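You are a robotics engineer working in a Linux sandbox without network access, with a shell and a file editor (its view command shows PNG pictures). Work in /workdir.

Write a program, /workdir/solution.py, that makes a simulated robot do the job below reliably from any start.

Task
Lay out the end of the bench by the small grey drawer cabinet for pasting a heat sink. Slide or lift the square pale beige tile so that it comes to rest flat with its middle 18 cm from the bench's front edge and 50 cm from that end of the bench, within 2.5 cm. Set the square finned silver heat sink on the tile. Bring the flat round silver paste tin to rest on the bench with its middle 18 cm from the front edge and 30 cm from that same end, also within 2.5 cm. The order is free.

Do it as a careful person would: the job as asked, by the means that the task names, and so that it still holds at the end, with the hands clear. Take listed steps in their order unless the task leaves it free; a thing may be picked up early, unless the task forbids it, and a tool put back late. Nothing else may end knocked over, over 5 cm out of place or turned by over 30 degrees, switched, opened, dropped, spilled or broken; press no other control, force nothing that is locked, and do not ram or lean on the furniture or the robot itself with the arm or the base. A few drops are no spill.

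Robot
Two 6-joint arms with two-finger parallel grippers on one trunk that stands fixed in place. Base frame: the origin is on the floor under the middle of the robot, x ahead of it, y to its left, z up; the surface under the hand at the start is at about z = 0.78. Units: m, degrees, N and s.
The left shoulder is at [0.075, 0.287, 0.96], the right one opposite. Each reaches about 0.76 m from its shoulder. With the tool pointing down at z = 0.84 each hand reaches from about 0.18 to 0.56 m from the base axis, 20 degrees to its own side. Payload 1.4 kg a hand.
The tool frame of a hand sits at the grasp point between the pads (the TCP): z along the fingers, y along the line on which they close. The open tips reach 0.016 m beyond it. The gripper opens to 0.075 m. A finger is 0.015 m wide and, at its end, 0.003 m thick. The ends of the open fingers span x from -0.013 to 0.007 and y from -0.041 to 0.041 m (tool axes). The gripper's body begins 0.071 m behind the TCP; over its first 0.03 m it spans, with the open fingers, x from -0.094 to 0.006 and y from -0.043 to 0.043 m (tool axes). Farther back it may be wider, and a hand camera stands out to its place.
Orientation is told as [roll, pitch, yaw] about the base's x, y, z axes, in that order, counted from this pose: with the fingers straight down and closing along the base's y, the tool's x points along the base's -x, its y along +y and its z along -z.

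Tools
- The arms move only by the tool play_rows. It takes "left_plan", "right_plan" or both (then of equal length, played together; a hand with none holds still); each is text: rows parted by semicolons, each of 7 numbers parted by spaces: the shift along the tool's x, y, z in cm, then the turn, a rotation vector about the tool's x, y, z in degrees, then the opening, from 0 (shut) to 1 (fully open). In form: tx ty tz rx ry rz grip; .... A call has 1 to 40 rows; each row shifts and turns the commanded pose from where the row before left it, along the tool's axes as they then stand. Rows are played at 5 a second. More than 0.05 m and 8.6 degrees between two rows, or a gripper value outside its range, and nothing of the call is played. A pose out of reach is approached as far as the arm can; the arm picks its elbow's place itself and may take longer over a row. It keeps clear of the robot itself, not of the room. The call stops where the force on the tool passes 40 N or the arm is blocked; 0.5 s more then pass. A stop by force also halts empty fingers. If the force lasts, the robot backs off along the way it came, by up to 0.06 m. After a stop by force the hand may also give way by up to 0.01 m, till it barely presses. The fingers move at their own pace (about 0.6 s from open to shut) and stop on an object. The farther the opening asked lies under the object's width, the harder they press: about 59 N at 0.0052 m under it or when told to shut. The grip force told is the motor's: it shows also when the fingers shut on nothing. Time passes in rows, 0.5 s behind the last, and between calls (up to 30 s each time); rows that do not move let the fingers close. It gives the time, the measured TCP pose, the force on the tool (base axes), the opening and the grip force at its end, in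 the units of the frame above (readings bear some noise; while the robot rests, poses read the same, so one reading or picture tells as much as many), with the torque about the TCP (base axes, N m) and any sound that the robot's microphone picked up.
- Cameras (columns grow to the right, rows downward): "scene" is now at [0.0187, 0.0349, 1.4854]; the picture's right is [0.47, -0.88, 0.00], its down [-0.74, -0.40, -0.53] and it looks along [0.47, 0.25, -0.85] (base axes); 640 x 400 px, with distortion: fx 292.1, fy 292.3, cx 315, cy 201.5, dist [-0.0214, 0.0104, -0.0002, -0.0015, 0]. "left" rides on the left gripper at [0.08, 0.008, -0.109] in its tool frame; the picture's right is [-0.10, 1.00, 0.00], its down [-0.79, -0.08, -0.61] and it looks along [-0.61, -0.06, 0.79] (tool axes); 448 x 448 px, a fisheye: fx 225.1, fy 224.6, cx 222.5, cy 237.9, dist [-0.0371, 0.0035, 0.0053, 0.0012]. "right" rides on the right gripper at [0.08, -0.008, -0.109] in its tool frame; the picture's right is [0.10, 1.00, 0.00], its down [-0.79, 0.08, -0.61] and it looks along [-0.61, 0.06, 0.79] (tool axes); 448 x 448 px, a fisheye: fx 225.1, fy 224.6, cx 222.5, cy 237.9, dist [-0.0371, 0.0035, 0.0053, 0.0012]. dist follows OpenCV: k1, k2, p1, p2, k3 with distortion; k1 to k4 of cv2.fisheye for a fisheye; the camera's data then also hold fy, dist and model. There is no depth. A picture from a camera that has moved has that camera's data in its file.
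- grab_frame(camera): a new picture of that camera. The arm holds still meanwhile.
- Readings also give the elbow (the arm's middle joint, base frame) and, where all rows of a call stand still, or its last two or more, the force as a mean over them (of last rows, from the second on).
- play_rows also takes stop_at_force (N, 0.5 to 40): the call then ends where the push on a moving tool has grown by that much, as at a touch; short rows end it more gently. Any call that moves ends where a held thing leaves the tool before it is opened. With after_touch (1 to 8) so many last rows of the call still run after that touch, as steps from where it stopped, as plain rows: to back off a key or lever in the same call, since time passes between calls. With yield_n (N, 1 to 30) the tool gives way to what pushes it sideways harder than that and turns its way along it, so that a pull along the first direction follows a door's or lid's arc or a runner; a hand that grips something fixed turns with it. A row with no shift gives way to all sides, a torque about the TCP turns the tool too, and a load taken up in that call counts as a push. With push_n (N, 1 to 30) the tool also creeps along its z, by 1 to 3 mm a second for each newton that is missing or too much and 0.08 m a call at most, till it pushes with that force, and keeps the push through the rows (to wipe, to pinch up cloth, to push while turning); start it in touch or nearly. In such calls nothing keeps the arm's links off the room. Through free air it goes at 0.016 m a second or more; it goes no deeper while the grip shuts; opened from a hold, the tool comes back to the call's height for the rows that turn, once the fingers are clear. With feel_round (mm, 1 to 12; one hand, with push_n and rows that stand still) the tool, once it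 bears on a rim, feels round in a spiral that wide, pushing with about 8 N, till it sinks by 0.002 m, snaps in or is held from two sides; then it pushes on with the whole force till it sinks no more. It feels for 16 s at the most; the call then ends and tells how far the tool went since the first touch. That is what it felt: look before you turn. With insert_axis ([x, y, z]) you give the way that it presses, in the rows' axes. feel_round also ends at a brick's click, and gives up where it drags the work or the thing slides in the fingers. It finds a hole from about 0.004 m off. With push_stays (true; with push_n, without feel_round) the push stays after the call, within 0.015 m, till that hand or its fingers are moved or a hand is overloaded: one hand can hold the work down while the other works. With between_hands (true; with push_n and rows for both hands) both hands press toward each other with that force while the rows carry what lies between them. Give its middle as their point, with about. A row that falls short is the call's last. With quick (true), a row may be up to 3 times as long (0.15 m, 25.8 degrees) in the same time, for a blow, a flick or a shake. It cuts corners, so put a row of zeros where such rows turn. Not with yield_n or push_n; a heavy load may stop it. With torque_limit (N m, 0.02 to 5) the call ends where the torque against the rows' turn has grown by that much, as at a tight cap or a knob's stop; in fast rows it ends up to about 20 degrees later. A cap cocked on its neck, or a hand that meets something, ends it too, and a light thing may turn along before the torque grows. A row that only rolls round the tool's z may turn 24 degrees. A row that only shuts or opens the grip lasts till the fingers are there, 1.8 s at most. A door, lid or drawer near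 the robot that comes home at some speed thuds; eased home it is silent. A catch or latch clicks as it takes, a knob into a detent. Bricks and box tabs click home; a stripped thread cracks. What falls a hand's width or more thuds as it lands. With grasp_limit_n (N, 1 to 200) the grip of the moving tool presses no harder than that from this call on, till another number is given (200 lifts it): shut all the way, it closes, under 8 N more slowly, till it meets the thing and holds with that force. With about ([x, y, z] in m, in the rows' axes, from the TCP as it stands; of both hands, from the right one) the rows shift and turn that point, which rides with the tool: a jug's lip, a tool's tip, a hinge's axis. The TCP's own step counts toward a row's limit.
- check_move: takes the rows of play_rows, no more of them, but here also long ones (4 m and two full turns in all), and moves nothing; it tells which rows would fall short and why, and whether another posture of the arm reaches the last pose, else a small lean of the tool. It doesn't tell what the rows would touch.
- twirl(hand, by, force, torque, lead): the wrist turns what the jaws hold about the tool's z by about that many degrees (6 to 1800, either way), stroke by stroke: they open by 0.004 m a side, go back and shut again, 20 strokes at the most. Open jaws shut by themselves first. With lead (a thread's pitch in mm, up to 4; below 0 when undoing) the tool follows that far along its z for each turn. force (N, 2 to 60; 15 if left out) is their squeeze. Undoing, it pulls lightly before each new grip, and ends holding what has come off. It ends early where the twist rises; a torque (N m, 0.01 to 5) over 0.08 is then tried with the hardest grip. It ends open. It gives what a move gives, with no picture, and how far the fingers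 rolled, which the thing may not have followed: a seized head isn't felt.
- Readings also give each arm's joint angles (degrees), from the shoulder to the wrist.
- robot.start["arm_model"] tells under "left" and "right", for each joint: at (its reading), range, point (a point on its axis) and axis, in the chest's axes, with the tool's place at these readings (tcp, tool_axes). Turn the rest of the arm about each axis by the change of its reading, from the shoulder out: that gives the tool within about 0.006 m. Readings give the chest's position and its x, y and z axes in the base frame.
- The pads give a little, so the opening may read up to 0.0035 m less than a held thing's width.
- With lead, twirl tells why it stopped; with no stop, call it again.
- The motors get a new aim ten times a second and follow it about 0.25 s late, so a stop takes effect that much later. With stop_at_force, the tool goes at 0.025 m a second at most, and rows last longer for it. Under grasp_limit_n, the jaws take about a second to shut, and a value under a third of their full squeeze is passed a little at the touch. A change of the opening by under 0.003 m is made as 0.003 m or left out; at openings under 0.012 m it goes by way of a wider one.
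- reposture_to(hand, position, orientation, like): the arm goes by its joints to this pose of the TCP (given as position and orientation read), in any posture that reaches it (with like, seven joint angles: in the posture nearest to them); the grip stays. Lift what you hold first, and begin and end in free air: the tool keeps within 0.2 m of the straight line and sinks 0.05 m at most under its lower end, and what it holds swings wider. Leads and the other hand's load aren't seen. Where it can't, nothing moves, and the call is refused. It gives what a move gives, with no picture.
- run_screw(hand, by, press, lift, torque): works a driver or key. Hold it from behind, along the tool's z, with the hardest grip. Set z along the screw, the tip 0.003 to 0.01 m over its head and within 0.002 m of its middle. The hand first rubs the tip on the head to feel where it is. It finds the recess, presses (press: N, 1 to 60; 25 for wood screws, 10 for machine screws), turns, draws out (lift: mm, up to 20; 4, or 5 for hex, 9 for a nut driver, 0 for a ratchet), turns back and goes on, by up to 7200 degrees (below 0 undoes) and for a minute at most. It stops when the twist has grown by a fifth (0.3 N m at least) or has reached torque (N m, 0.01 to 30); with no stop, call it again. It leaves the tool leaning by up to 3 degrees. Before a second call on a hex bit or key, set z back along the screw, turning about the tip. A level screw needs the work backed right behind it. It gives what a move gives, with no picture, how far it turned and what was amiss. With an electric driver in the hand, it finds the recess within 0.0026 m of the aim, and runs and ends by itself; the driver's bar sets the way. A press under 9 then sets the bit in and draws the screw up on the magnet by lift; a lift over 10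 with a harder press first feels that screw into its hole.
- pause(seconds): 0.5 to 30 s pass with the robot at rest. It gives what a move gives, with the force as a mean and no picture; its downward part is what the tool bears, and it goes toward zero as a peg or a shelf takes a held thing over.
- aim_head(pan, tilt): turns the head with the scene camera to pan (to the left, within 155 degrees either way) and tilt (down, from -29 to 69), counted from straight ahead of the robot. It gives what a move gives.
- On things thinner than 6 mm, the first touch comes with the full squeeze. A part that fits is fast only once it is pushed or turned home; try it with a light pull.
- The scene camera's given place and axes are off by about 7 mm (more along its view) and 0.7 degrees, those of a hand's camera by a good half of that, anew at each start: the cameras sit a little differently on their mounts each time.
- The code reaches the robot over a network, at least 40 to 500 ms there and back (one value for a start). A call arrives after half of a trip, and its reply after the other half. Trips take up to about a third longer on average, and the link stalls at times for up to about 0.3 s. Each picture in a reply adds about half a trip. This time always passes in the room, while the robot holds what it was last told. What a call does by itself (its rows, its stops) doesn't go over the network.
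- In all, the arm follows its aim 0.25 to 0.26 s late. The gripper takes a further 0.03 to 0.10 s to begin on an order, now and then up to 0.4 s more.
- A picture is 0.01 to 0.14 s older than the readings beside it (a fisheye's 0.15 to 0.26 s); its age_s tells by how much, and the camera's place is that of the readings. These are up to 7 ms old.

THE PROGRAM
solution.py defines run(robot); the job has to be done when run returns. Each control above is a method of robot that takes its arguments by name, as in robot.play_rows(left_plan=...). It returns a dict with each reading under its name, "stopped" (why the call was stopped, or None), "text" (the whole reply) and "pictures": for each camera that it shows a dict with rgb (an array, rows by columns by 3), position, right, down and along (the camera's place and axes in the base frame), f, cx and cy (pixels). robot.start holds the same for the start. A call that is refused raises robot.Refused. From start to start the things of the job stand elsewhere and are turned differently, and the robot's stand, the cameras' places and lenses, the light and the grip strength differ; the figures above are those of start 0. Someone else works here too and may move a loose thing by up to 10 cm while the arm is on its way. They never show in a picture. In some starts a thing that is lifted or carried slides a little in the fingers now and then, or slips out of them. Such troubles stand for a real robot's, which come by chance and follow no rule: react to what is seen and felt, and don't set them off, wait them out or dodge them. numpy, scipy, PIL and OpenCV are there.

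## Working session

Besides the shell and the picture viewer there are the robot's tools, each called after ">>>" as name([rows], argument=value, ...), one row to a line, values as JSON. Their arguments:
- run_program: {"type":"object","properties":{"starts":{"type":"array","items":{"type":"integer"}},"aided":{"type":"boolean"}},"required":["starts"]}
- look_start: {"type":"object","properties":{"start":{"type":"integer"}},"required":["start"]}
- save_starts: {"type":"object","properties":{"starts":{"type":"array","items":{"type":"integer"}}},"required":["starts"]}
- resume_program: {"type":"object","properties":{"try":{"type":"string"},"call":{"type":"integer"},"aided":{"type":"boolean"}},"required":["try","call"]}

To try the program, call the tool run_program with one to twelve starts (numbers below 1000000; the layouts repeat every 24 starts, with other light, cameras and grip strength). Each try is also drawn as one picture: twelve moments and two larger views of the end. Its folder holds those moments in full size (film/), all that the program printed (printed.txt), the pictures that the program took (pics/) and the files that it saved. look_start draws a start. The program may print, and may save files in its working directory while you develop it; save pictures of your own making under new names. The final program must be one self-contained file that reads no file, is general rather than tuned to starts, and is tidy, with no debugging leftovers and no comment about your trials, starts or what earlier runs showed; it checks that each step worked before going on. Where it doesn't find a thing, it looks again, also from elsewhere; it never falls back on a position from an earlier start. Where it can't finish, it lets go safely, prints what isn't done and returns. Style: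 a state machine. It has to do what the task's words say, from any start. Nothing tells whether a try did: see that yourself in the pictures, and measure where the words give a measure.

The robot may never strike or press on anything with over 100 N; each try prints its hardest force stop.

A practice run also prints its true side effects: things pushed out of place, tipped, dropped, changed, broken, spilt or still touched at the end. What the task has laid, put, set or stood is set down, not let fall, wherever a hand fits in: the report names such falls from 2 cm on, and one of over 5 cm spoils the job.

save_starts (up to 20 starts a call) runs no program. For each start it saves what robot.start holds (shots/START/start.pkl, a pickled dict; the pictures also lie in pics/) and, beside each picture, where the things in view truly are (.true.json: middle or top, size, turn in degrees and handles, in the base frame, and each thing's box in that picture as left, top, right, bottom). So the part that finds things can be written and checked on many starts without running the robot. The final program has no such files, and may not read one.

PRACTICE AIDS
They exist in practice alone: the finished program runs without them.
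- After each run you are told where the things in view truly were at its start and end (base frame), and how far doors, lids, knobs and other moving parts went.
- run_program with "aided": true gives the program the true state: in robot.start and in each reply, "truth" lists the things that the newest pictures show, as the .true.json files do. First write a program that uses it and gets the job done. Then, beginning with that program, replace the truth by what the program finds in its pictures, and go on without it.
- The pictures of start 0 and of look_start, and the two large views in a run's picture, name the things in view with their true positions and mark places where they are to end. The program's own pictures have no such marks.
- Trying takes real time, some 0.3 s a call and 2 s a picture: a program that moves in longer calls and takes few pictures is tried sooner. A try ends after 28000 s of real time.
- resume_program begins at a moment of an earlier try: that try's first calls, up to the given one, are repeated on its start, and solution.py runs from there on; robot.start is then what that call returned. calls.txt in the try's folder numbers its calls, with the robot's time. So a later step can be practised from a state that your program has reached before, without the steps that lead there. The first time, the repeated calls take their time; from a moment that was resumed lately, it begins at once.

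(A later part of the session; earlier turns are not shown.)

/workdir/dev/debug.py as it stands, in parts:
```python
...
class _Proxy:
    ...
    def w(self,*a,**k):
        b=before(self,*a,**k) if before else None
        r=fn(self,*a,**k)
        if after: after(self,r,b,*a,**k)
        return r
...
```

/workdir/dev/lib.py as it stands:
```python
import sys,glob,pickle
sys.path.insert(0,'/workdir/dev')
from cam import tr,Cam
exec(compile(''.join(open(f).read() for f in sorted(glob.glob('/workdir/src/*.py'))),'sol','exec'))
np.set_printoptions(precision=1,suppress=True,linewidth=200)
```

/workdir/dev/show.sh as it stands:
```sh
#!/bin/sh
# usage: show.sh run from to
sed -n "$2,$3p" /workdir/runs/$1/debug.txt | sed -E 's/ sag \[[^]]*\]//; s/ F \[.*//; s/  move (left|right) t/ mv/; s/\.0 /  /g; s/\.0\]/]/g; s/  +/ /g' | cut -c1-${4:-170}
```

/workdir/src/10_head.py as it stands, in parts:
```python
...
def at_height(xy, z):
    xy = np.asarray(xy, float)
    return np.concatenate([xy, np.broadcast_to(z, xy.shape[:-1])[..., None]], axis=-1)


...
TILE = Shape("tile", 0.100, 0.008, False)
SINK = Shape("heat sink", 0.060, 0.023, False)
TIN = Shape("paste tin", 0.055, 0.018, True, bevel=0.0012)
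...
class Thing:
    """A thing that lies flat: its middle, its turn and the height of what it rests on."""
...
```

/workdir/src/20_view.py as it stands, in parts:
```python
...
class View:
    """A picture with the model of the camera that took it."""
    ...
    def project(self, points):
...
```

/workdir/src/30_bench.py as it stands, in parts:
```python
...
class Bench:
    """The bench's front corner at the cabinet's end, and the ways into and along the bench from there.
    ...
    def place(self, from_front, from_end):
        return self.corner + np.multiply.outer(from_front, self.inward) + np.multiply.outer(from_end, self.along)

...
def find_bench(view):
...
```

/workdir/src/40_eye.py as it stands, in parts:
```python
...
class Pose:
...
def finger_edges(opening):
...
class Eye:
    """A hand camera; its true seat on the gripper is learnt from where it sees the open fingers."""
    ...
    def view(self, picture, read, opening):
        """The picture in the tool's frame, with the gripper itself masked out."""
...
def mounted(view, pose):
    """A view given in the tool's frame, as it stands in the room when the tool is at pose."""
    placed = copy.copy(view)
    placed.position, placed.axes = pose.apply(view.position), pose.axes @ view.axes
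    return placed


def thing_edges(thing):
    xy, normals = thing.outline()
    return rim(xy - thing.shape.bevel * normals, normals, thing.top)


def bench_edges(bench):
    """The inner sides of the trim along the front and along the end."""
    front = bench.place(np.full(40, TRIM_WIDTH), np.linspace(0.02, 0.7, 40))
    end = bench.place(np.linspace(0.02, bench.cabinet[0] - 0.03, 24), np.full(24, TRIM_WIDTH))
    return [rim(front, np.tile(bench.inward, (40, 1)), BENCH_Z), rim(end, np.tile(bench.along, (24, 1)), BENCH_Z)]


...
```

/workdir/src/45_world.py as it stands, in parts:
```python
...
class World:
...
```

```bash
cd /workdir; cat > dev/ov.py <<'EOF'
from lib import *
SH={s.name:s for s in (TILE,SINK,TIN)}
def load(run): return pickle.load(open(f'/workdir/runs/{run}/log.pkl','rb'))
def rec_view(r):
    e=Eye(); e.seat,e.certainty=r['seat']; return e.view(r['pic'],Pose(*r['read']),r['opening'])
def rec_things(r): return {SH[n]:Thing(SH[n],*v) for n,v in r['things'].items()}
def rec_world(r): return World(Bench(*r['bench']),rec_things(r),None)
def draw(v,pose,marks,opening,k=2,crop=None):
    im=cv2.resize(v.rgb.astype(np.uint8)[...,::-1],None,fx=k,fy=k,interpolation=cv2.INTER_CUBIC)
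    m=mounted(v,pose)
    for pts,_ in marks:
        for p in m.project(pts): cv2.circle(im,tuple(np.clip(np.round((p+.5)*k-.5),-9999,9999).astype(int).tolist()),1,(0,0,255),-1)
    for p in v.project(finger_edges(opening)[0]): cv2.circle(im,tuple(np.round((p+.5)*k-.5).astype(int).tolist()),1,(0,255,0),-1)
    return im if crop is None else im[int(crop[1]*k):int(crop[3]*k),int(crop[0]*k):int(crop[2]*k)]
def grid(ims,cols):
    while len(ims)%cols: ims.append(ims[0]*0)
    cv2.imwrite('/workdir/v/a.png',np.vstack([np.hstack(ims[i:i+cols]) for i in range(0,len(ims),cols)]))
if __name__=='__main__':
    ims=[]
    for a in sys.argv[1:]:
        if '_' in a: st,log=load(a); continue
        r=log[int(a)]; v=rec_view(r); w=rec_world(r)
        ims.append(draw(v,Pose(*r['pose']),[thing_edges(t) for t in w.things.values()]+bench_edges(w.bench),r['opening'],k=1.25,crop=(0,30,448,370)))
    grid(ims,min(3,len(ims)))
EOF
dev/show.sh 011_start28 1 200 | grep -n "##\|world\|plan\|GRASP" | cut -c1-200;  grep -B1 "## grasp" runs/011_start28/debug.txt | cut -c1-50; cd dev; python3 ov.py 011_start27 24 27 29 36 37 011_start28 13
```

```text
4:## {'tile': 95, 'heat sink': 334, 'paste tin': 88}
5: world [295.5 367.8] ang 0.1 [252 186] tile [484.2 -37.5] uw[188 405.7] y53 f0 m1.00 heat sink [563.5 287.4] uw[267.9 80.9] y1 f0 m1.00 paste tin [526.9 139.6] uw[231 228
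6: plan Push tile right yaw 85 tilt 32 lean 0 -> [476.4 -131.8] [180 500]
44:## push: the tile doesn't follow the fingers
50:## {'tile': 6, 'heat sink': 422, 'paste tin': 88}
51: world [295.5 367.8] ang 0.1 [252 186] tile [479.3 -126.3] uw[182.9 494.4] y50 f0 m1.00 heat sink [563.5 287.4] uw[267.8 80.9] y1 f0 m1.00 paste tin [526.9 139.6] uw[231 
52: plan Carry paste tin left yaw 30 tilt 40 lean 0 -> [476 68.2] [180 300]
60:GRASP t 55.5 call 38
62:## grasp: the paste tin isn't where it was
68:## {'tile': 6, 'heat sink': 422, 'paste tin': 88}
69: world [295.5 367.8] ang 0.1 [252 186] tile [479.3 -126.3] uw[182.9 494.4] y50 f0 m1.00 heat sink [563.5 287.4] uw[267.9 80.9] y1 f0 m1.00 paste tin [526.9 139.6] uw[231 
70: plan Carry paste tin left yaw 30 tilt 40 lean 0 -> [476 68.2] [180 300]
78:GRASP t 78.1 call 49
97:## {'tile': 6, 'heat sink': 422, 'paste tin': 1}
98: world [295.5 367.8] ang 0.1 [252 186] tile [479.3 -126.3] uw[182.9 494.4] y50 f0 m1.00 heat sink [563.5 287.4] uw[267.9 80.9] y1 f0 m1.00 paste tin [476.7 68.3] uw[180.7
   pic 16 left call 39 tile [472.0 -135.0 784.0] y
## grasp: the paste tin isn't where it wasTraceback (most recent call last):
  File "/workdir/dev/ov.py", line 22, in <module>
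    r=log[int(a)]; v=rec_view(r); w=rec_world(r)
                     ~~~~~~~~^^^
  File "/workdir/dev/ov.py", line 5, in rec_view
    e=Eye(); e.seat,e.certainty=r['seat']; return e.view(r['pic'],Pose(*r['read']),r['opening'])
                                ~^^^^^^^^
KeyError: 'seat'
```

View /workdir/v/a.png

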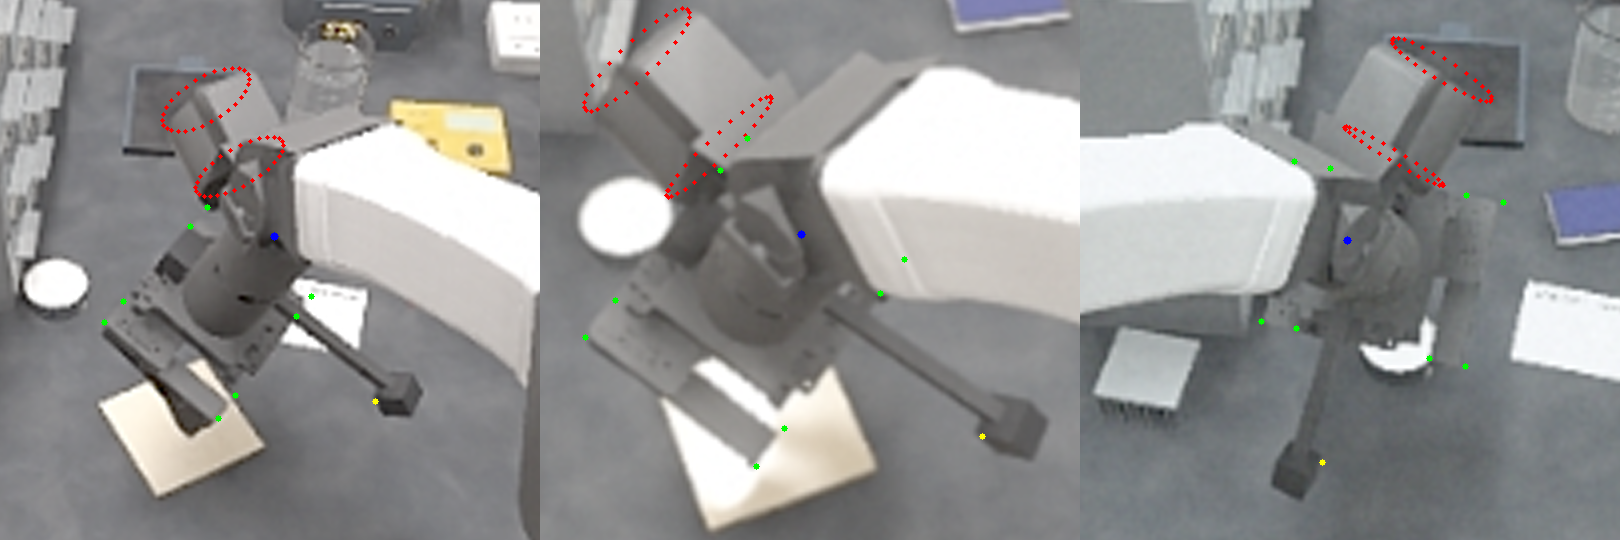

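```bash
cd /workdir/dev; python3 ov.py 011_start27 24 27 29 36 37 011_start28 16; ./show.sh 011_start28 8 45 | grep -v "correct" | cut -c1-110
```

```text
 pic 1 right call 6 tile [477 -46 784] y53 t0 sink [556 277 791] y91 t0 tin [518 130 789] y-142 t0
 mv 14.3 to [488.1 8.9 820.2] err [-2.1 -0.4 -1] [0.1 0.2 0.1] tipz 22.5 op 75 sp 52
 pic 2 right call 8 tile [477 -46 784] y53 t0 sink [556 277 791] y91 t0 tin [518 130 789] y-142 t0
 mv 16.4 to [488.1 8.9 800.2] err [1.3 1.2 -1.2] [0.3 -0.1 0.2] tipz 2.3 op 75 sp 53
PUSH t 16.4 call 9
 pic 3 right call 10 tile [477 -46 784] y53 t0 sink [556 277 791] y91 t0 tin [518 130 789] y-142 t0
 mv 18.7 to [487.5 -14.8 800.2] err [1.2 5.9 -0.2] [1.2 -0.3 0.4] tipz 3.3 op 75 sp 64
 pic 4 right call 12 tile [477 -51 784] y53 t0 sink [556 277 791] y91 t0 tin [518 130 789] y-142 t0
 mv 20.9 to [486 -33.7 800.2] err [1.2 3.1 1.3] [0.4 -0.2 0.2] tipz 4.8 op 75 sp 72
 pic 5 right call 14 tile [476 -71 784] y52 t0 sink [556 277 791] y91 t0 tin [518 130 789] y-142 t0
 mv 23.2 to [484.1 -55.5 800.2] err [2.1 2.9 2.9] [1 -0.4 0.3] tipz 6.4 op 75 sp 82
 pic 6 right call 16 tile [475 -92 784] y52 t0 sink [556 277 791] y91 t0 tin [518 130 789] y-142 t0
 mv 25.4 to [481.8 -77.3 800.2] err [2 3.7 3.3] [1.1 -0.6 0.2] tipz 6.9 op 75 sp 92
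 pic 7 right call 18 tile [474 -112 784] y51 t0 sink [556 277 791] y91 t0 tin [518 130 789] y-142 t0
 mv 27.7 to [479.8 -98.3 800.2] err [1.9 2.8 3.4] [0.7 -0.4 0.3] tipz 7 op 75 sp 97
 pic 8 right call 20 tile [472 -134 784] y49 t0 sink [556 277 791] y91 t0 tin [518 130 789] y-142 t0
 mv 29.3 to [479.9 -100.2 800.2] err [1.6 4.3 3.4] [0.8 -0.5 0.4] tipz 6.9 op 75 sp 97
 pic 9 right call 22 tile [472 -134 784] y49 t0 sink [556 277 791] y91 t0 tin [518 130 789] y-142 t0
 mv 31.1 to [479.9 -100 800.2] err [1.3 3.7 3.5] [0.7 -0.4 0.4] tipz 7.1 op 75 sp 97
 pic 10 right call 24 tile [472 -134 784] y49 t0 sink [556 277 791] y91 t0 tin [518 130 789] y-142 t0
 mv 32.7 to [479.7 -100.1 800.2] err [1.6 3.6 3.5] [0.8 -0.5 0.2] tipz 7.1 op 75 sp 98
 pic 11 right call 26 tile [472 -134 784] y49 t0 sink [556 277 791] y91 t0 tin [518 130 789] y-142 t0
 mv 34.4 to [480 -99.9 800.2] err [1.7 3.3 3.5] [0.6 -0.2 0.5] tipz 7.1 op 75 sp 95
 pic 12 right call 28 tile [472 -135 784] y50 t0 sink [556 277 791] y91 t0 tin [518 130 789] y-142 t0
## push: the tile doesn't follow the fingers
WITHDRAW t 34.4 call 28
```

View /workdir/v/a.png

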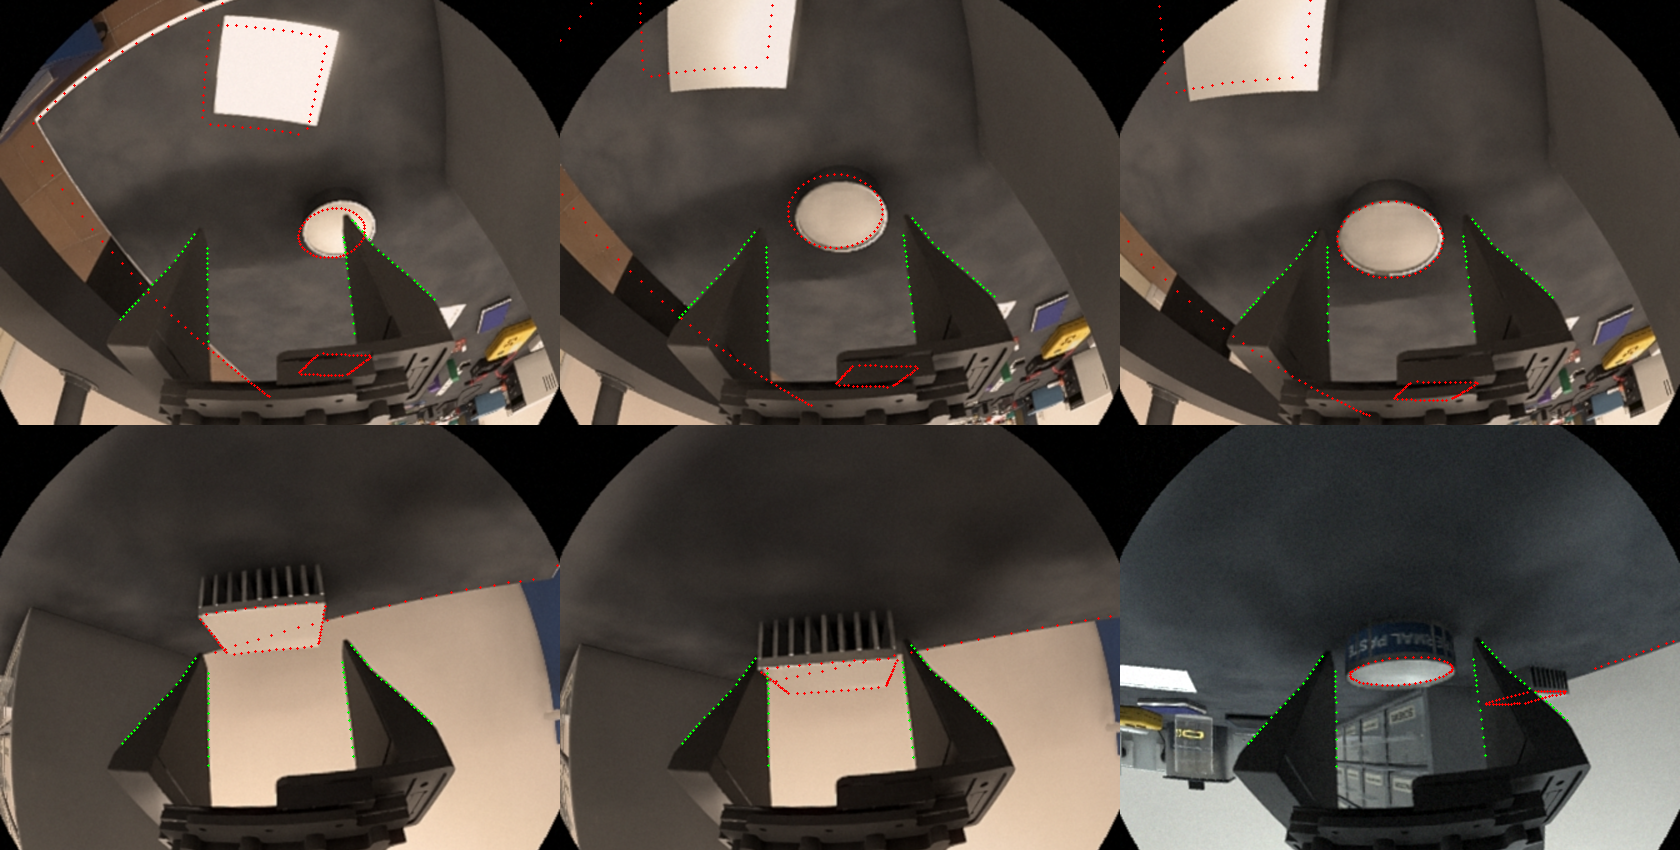

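```bash
cd /workdir/dev; python3 - <<'EOF'
from ov import *
ims=[]
for run in ('011_start28','011_start27'):
    st,log=load(run); v=View(log[0]['pic']); b=find_bench(v)
    im=cv2.resize(v.rgb.astype(np.uint8)[...,::-1],None,fx=3,fy=3,interpolation=cv2.INTER_CUBIC)
    for u,w,z in [(0.313,w,0.78) for w in np.arange(0,0.165,0.02)]+[(0.313,0.165,z) for z in np.arange(0.78,1.08,0.02)]+[(0.313,0.0,z) for z in np.arange(0.78,1.08,0.02)]:
        cv2.circle(im,tuple(((v.project(at_height(b.place(u,w),z))+.5)*3).astype(int).tolist()),2,(0,0,255),-1)
    ims.append(im[0:720,400:1050])
grid(ims,2)
EOF
```

```text
(no output)
```

View /workdir/v/a.png

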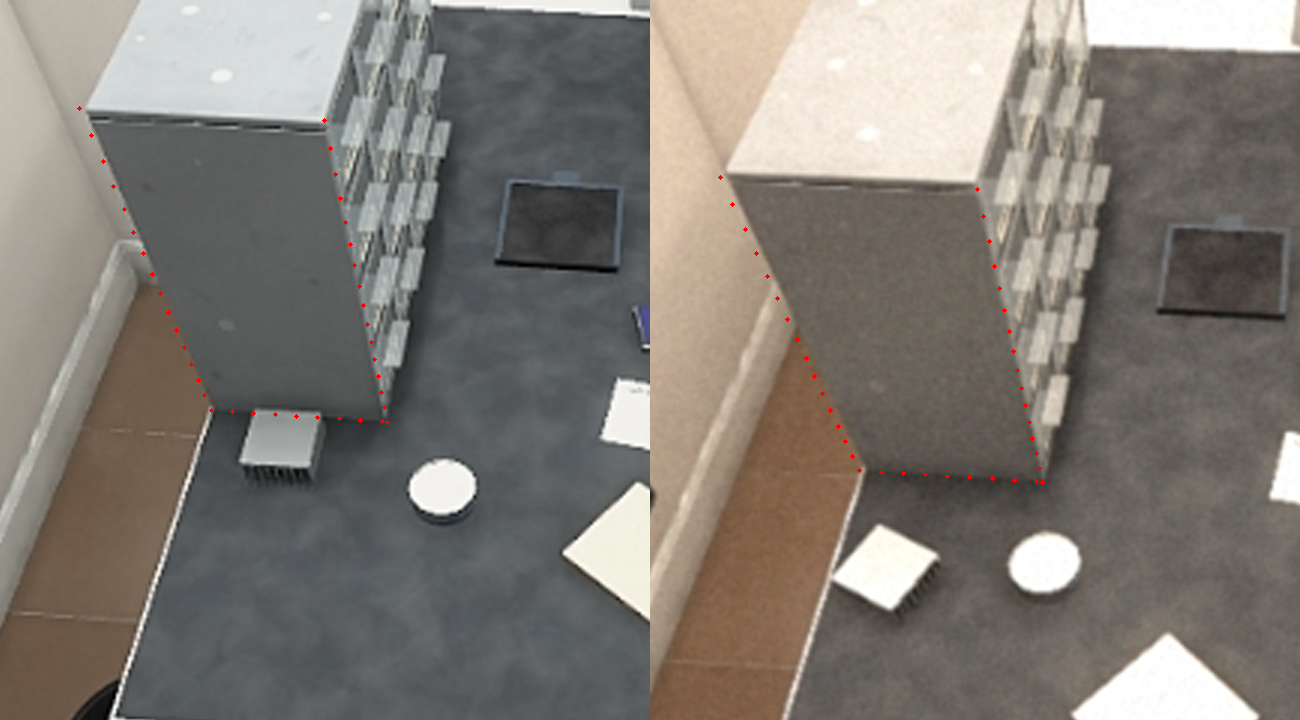

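```bash
cd /workdir/dev; sed -n '9,44p' ../runs/011_start28/debug.txt | grep -v pic | sed -E 's/to \[[^]]*\]//; s/op 75.0//' | cut -c1-170; python3 ov.py 011_start28 3 6 12
```

```text
  correct by [7.6 14.8 8.3] [3.1 -4.8 2.9] shift [7.6 14.8 8.3] [0.6 -5.6 2.9] tipz 67.8
  move right t 14.3  err [-2.1 -0.4 -1.0] [0.1 0.2 0.1] tipz 22.5 sag [0.2 0.5 -0.6 0.0 -0.1 -0.0]  sp 52 F [-5.2, -3.2, 0.7]
  correct by [0.1 -0.6 -1.5] [-0.0 0.0 0.1] shift [7.7 14.3 6.8] [0.7 -5.6 2.9] tipz 20.9
  move right t 16.4  err [1.3 1.2 -1.2] [0.3 -0.1 0.2] tipz 2.3 sag [0.1 0.3 -0.4 0.1 0.1 -0.1]  sp 53 F [0.0, -0.1, 2.2]
PUSH t 16.4 call 9
  correct by [0.0 0.0 -0.0] [-0.0 0.0 0.0] shift [7.7 14.3 6.7] [0.7 -5.6 2.9] tipz 2.3
  move right t 18.7  err [1.2 5.9 -0.2] [1.2 -0.3 0.4] tipz 3.3 sag [0.3 0.1 -0.3 0.9 0.7 -0.0]  sp 64 F [4.7, 3.9, -1.2]
  correct by [0.0 0.0 0.1] [0.0 -0.0 -0.0] shift [7.7 14.3 6.8] [0.7 -5.6 2.9] tipz 3.4
  move right t 20.9  err [1.2 3.1 1.3] [0.4 -0.2 0.2] tipz 4.8 sag [0.4 0.0 0.0 0.9 0.9 0.0]  sp 72 F [4.8, 3.4, -1.5]
  correct by [0.0 0.0 0.2] [0.0 0.0 0.0] shift [7.7 14.3 6.9] [0.7 -5.6 2.9] tipz 5.0
  move right t 23.2  err [2.1 2.9 2.9] [1.0 -0.4 0.3] tipz 6.4 sag [0.4 0.2 0.1 1.2 1.4 -0.1]  sp 82 F [5.4, 3.4, 0.5]
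  correct by [0.0 0.0 0.1] [0.1 -0.0 0.0] shift [7.7 14.3 7.0] [0.7 -5.6 2.9] tipz 6.6
  move right t 25.4  err [2.0 3.7 3.3] [1.1 -0.6 0.2] tipz 6.9 sag [0.4 0.4 -0.0 1.8 1.9 0.0]  sp 92 F [5.2, 3.8, 0.3]
  correct by [0.0 0.0 0.2] [0.1 -0.0 0.0] shift [7.7 14.3 7.3] [0.8 -5.7 2.9] tipz 7.1
  move right t 27.7  err [1.9 2.8 3.4] [0.7 -0.4 0.3] tipz 7.0 sag [0.5 0.6 0.2 1.9 2.3 -0.1]  sp 97 F [2.4, 3.2, 1.1]
  correct by [0.0 0.0 0.4] [0.1 -0.0 0.0] shift [7.7 14.3 7.7] [0.9 -5.7 2.9] tipz 7.4
  move right t 29.3  err [1.6 4.3 3.4] [0.8 -0.5 0.4] tipz 6.9 sag [0.7 0.8 0.3 2.0 2.7 -0.1]  sp 97 F [3.2, 4.3, 4.3]
  correct by [0.0 0.0 0.3] [0.1 -0.0 -0.0] shift [7.7 14.3 8.0] [0.9 -5.8 2.9] tipz 7.2
  move right t 31.1  err [1.3 3.7 3.5] [0.7 -0.4 0.4] tipz 7.1 sag [0.8 1.0 0.5 2.1 3.1 -0.1]  sp 97 F [-3.0, 2.9, 4.1]
  correct by [0.0 0.0 0.1] [0.1 -0.0 0.0] shift [7.7 14.3 8.1] [1.0 -5.8 2.9] tipz 7.2
  move right t 32.7  err [1.6 3.6 3.5] [0.8 -0.5 0.2] tipz 7.1 sag [0.9 1.3 0.5 2.4 3.5 -0.0]  sp 98 F [1.9, 3.5, 5.5]
  correct by [0.0 0.0 -0.1] [0.1 -0.0 0.0] shift [7.7 14.3 8.0] [1.1 -5.9 2.9] tipz 7.0
  move right t 34.4  err [1.7 3.3 3.5] [0.6 -0.2 0.5] tipz 7.1 sag [1.0 1.2 1.0 2.1 3.9 -0.2]  sp 95 F [-5.7, 2.5, 4.1]
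  correct by [0.0 0.0 -0.0] [0.1 -0.0 -0.0] shift [7.7 14.3 8.0] [1.1 -5.9 2.9] tipz 7.1
## push: the tile doesn't follow the fingers
```

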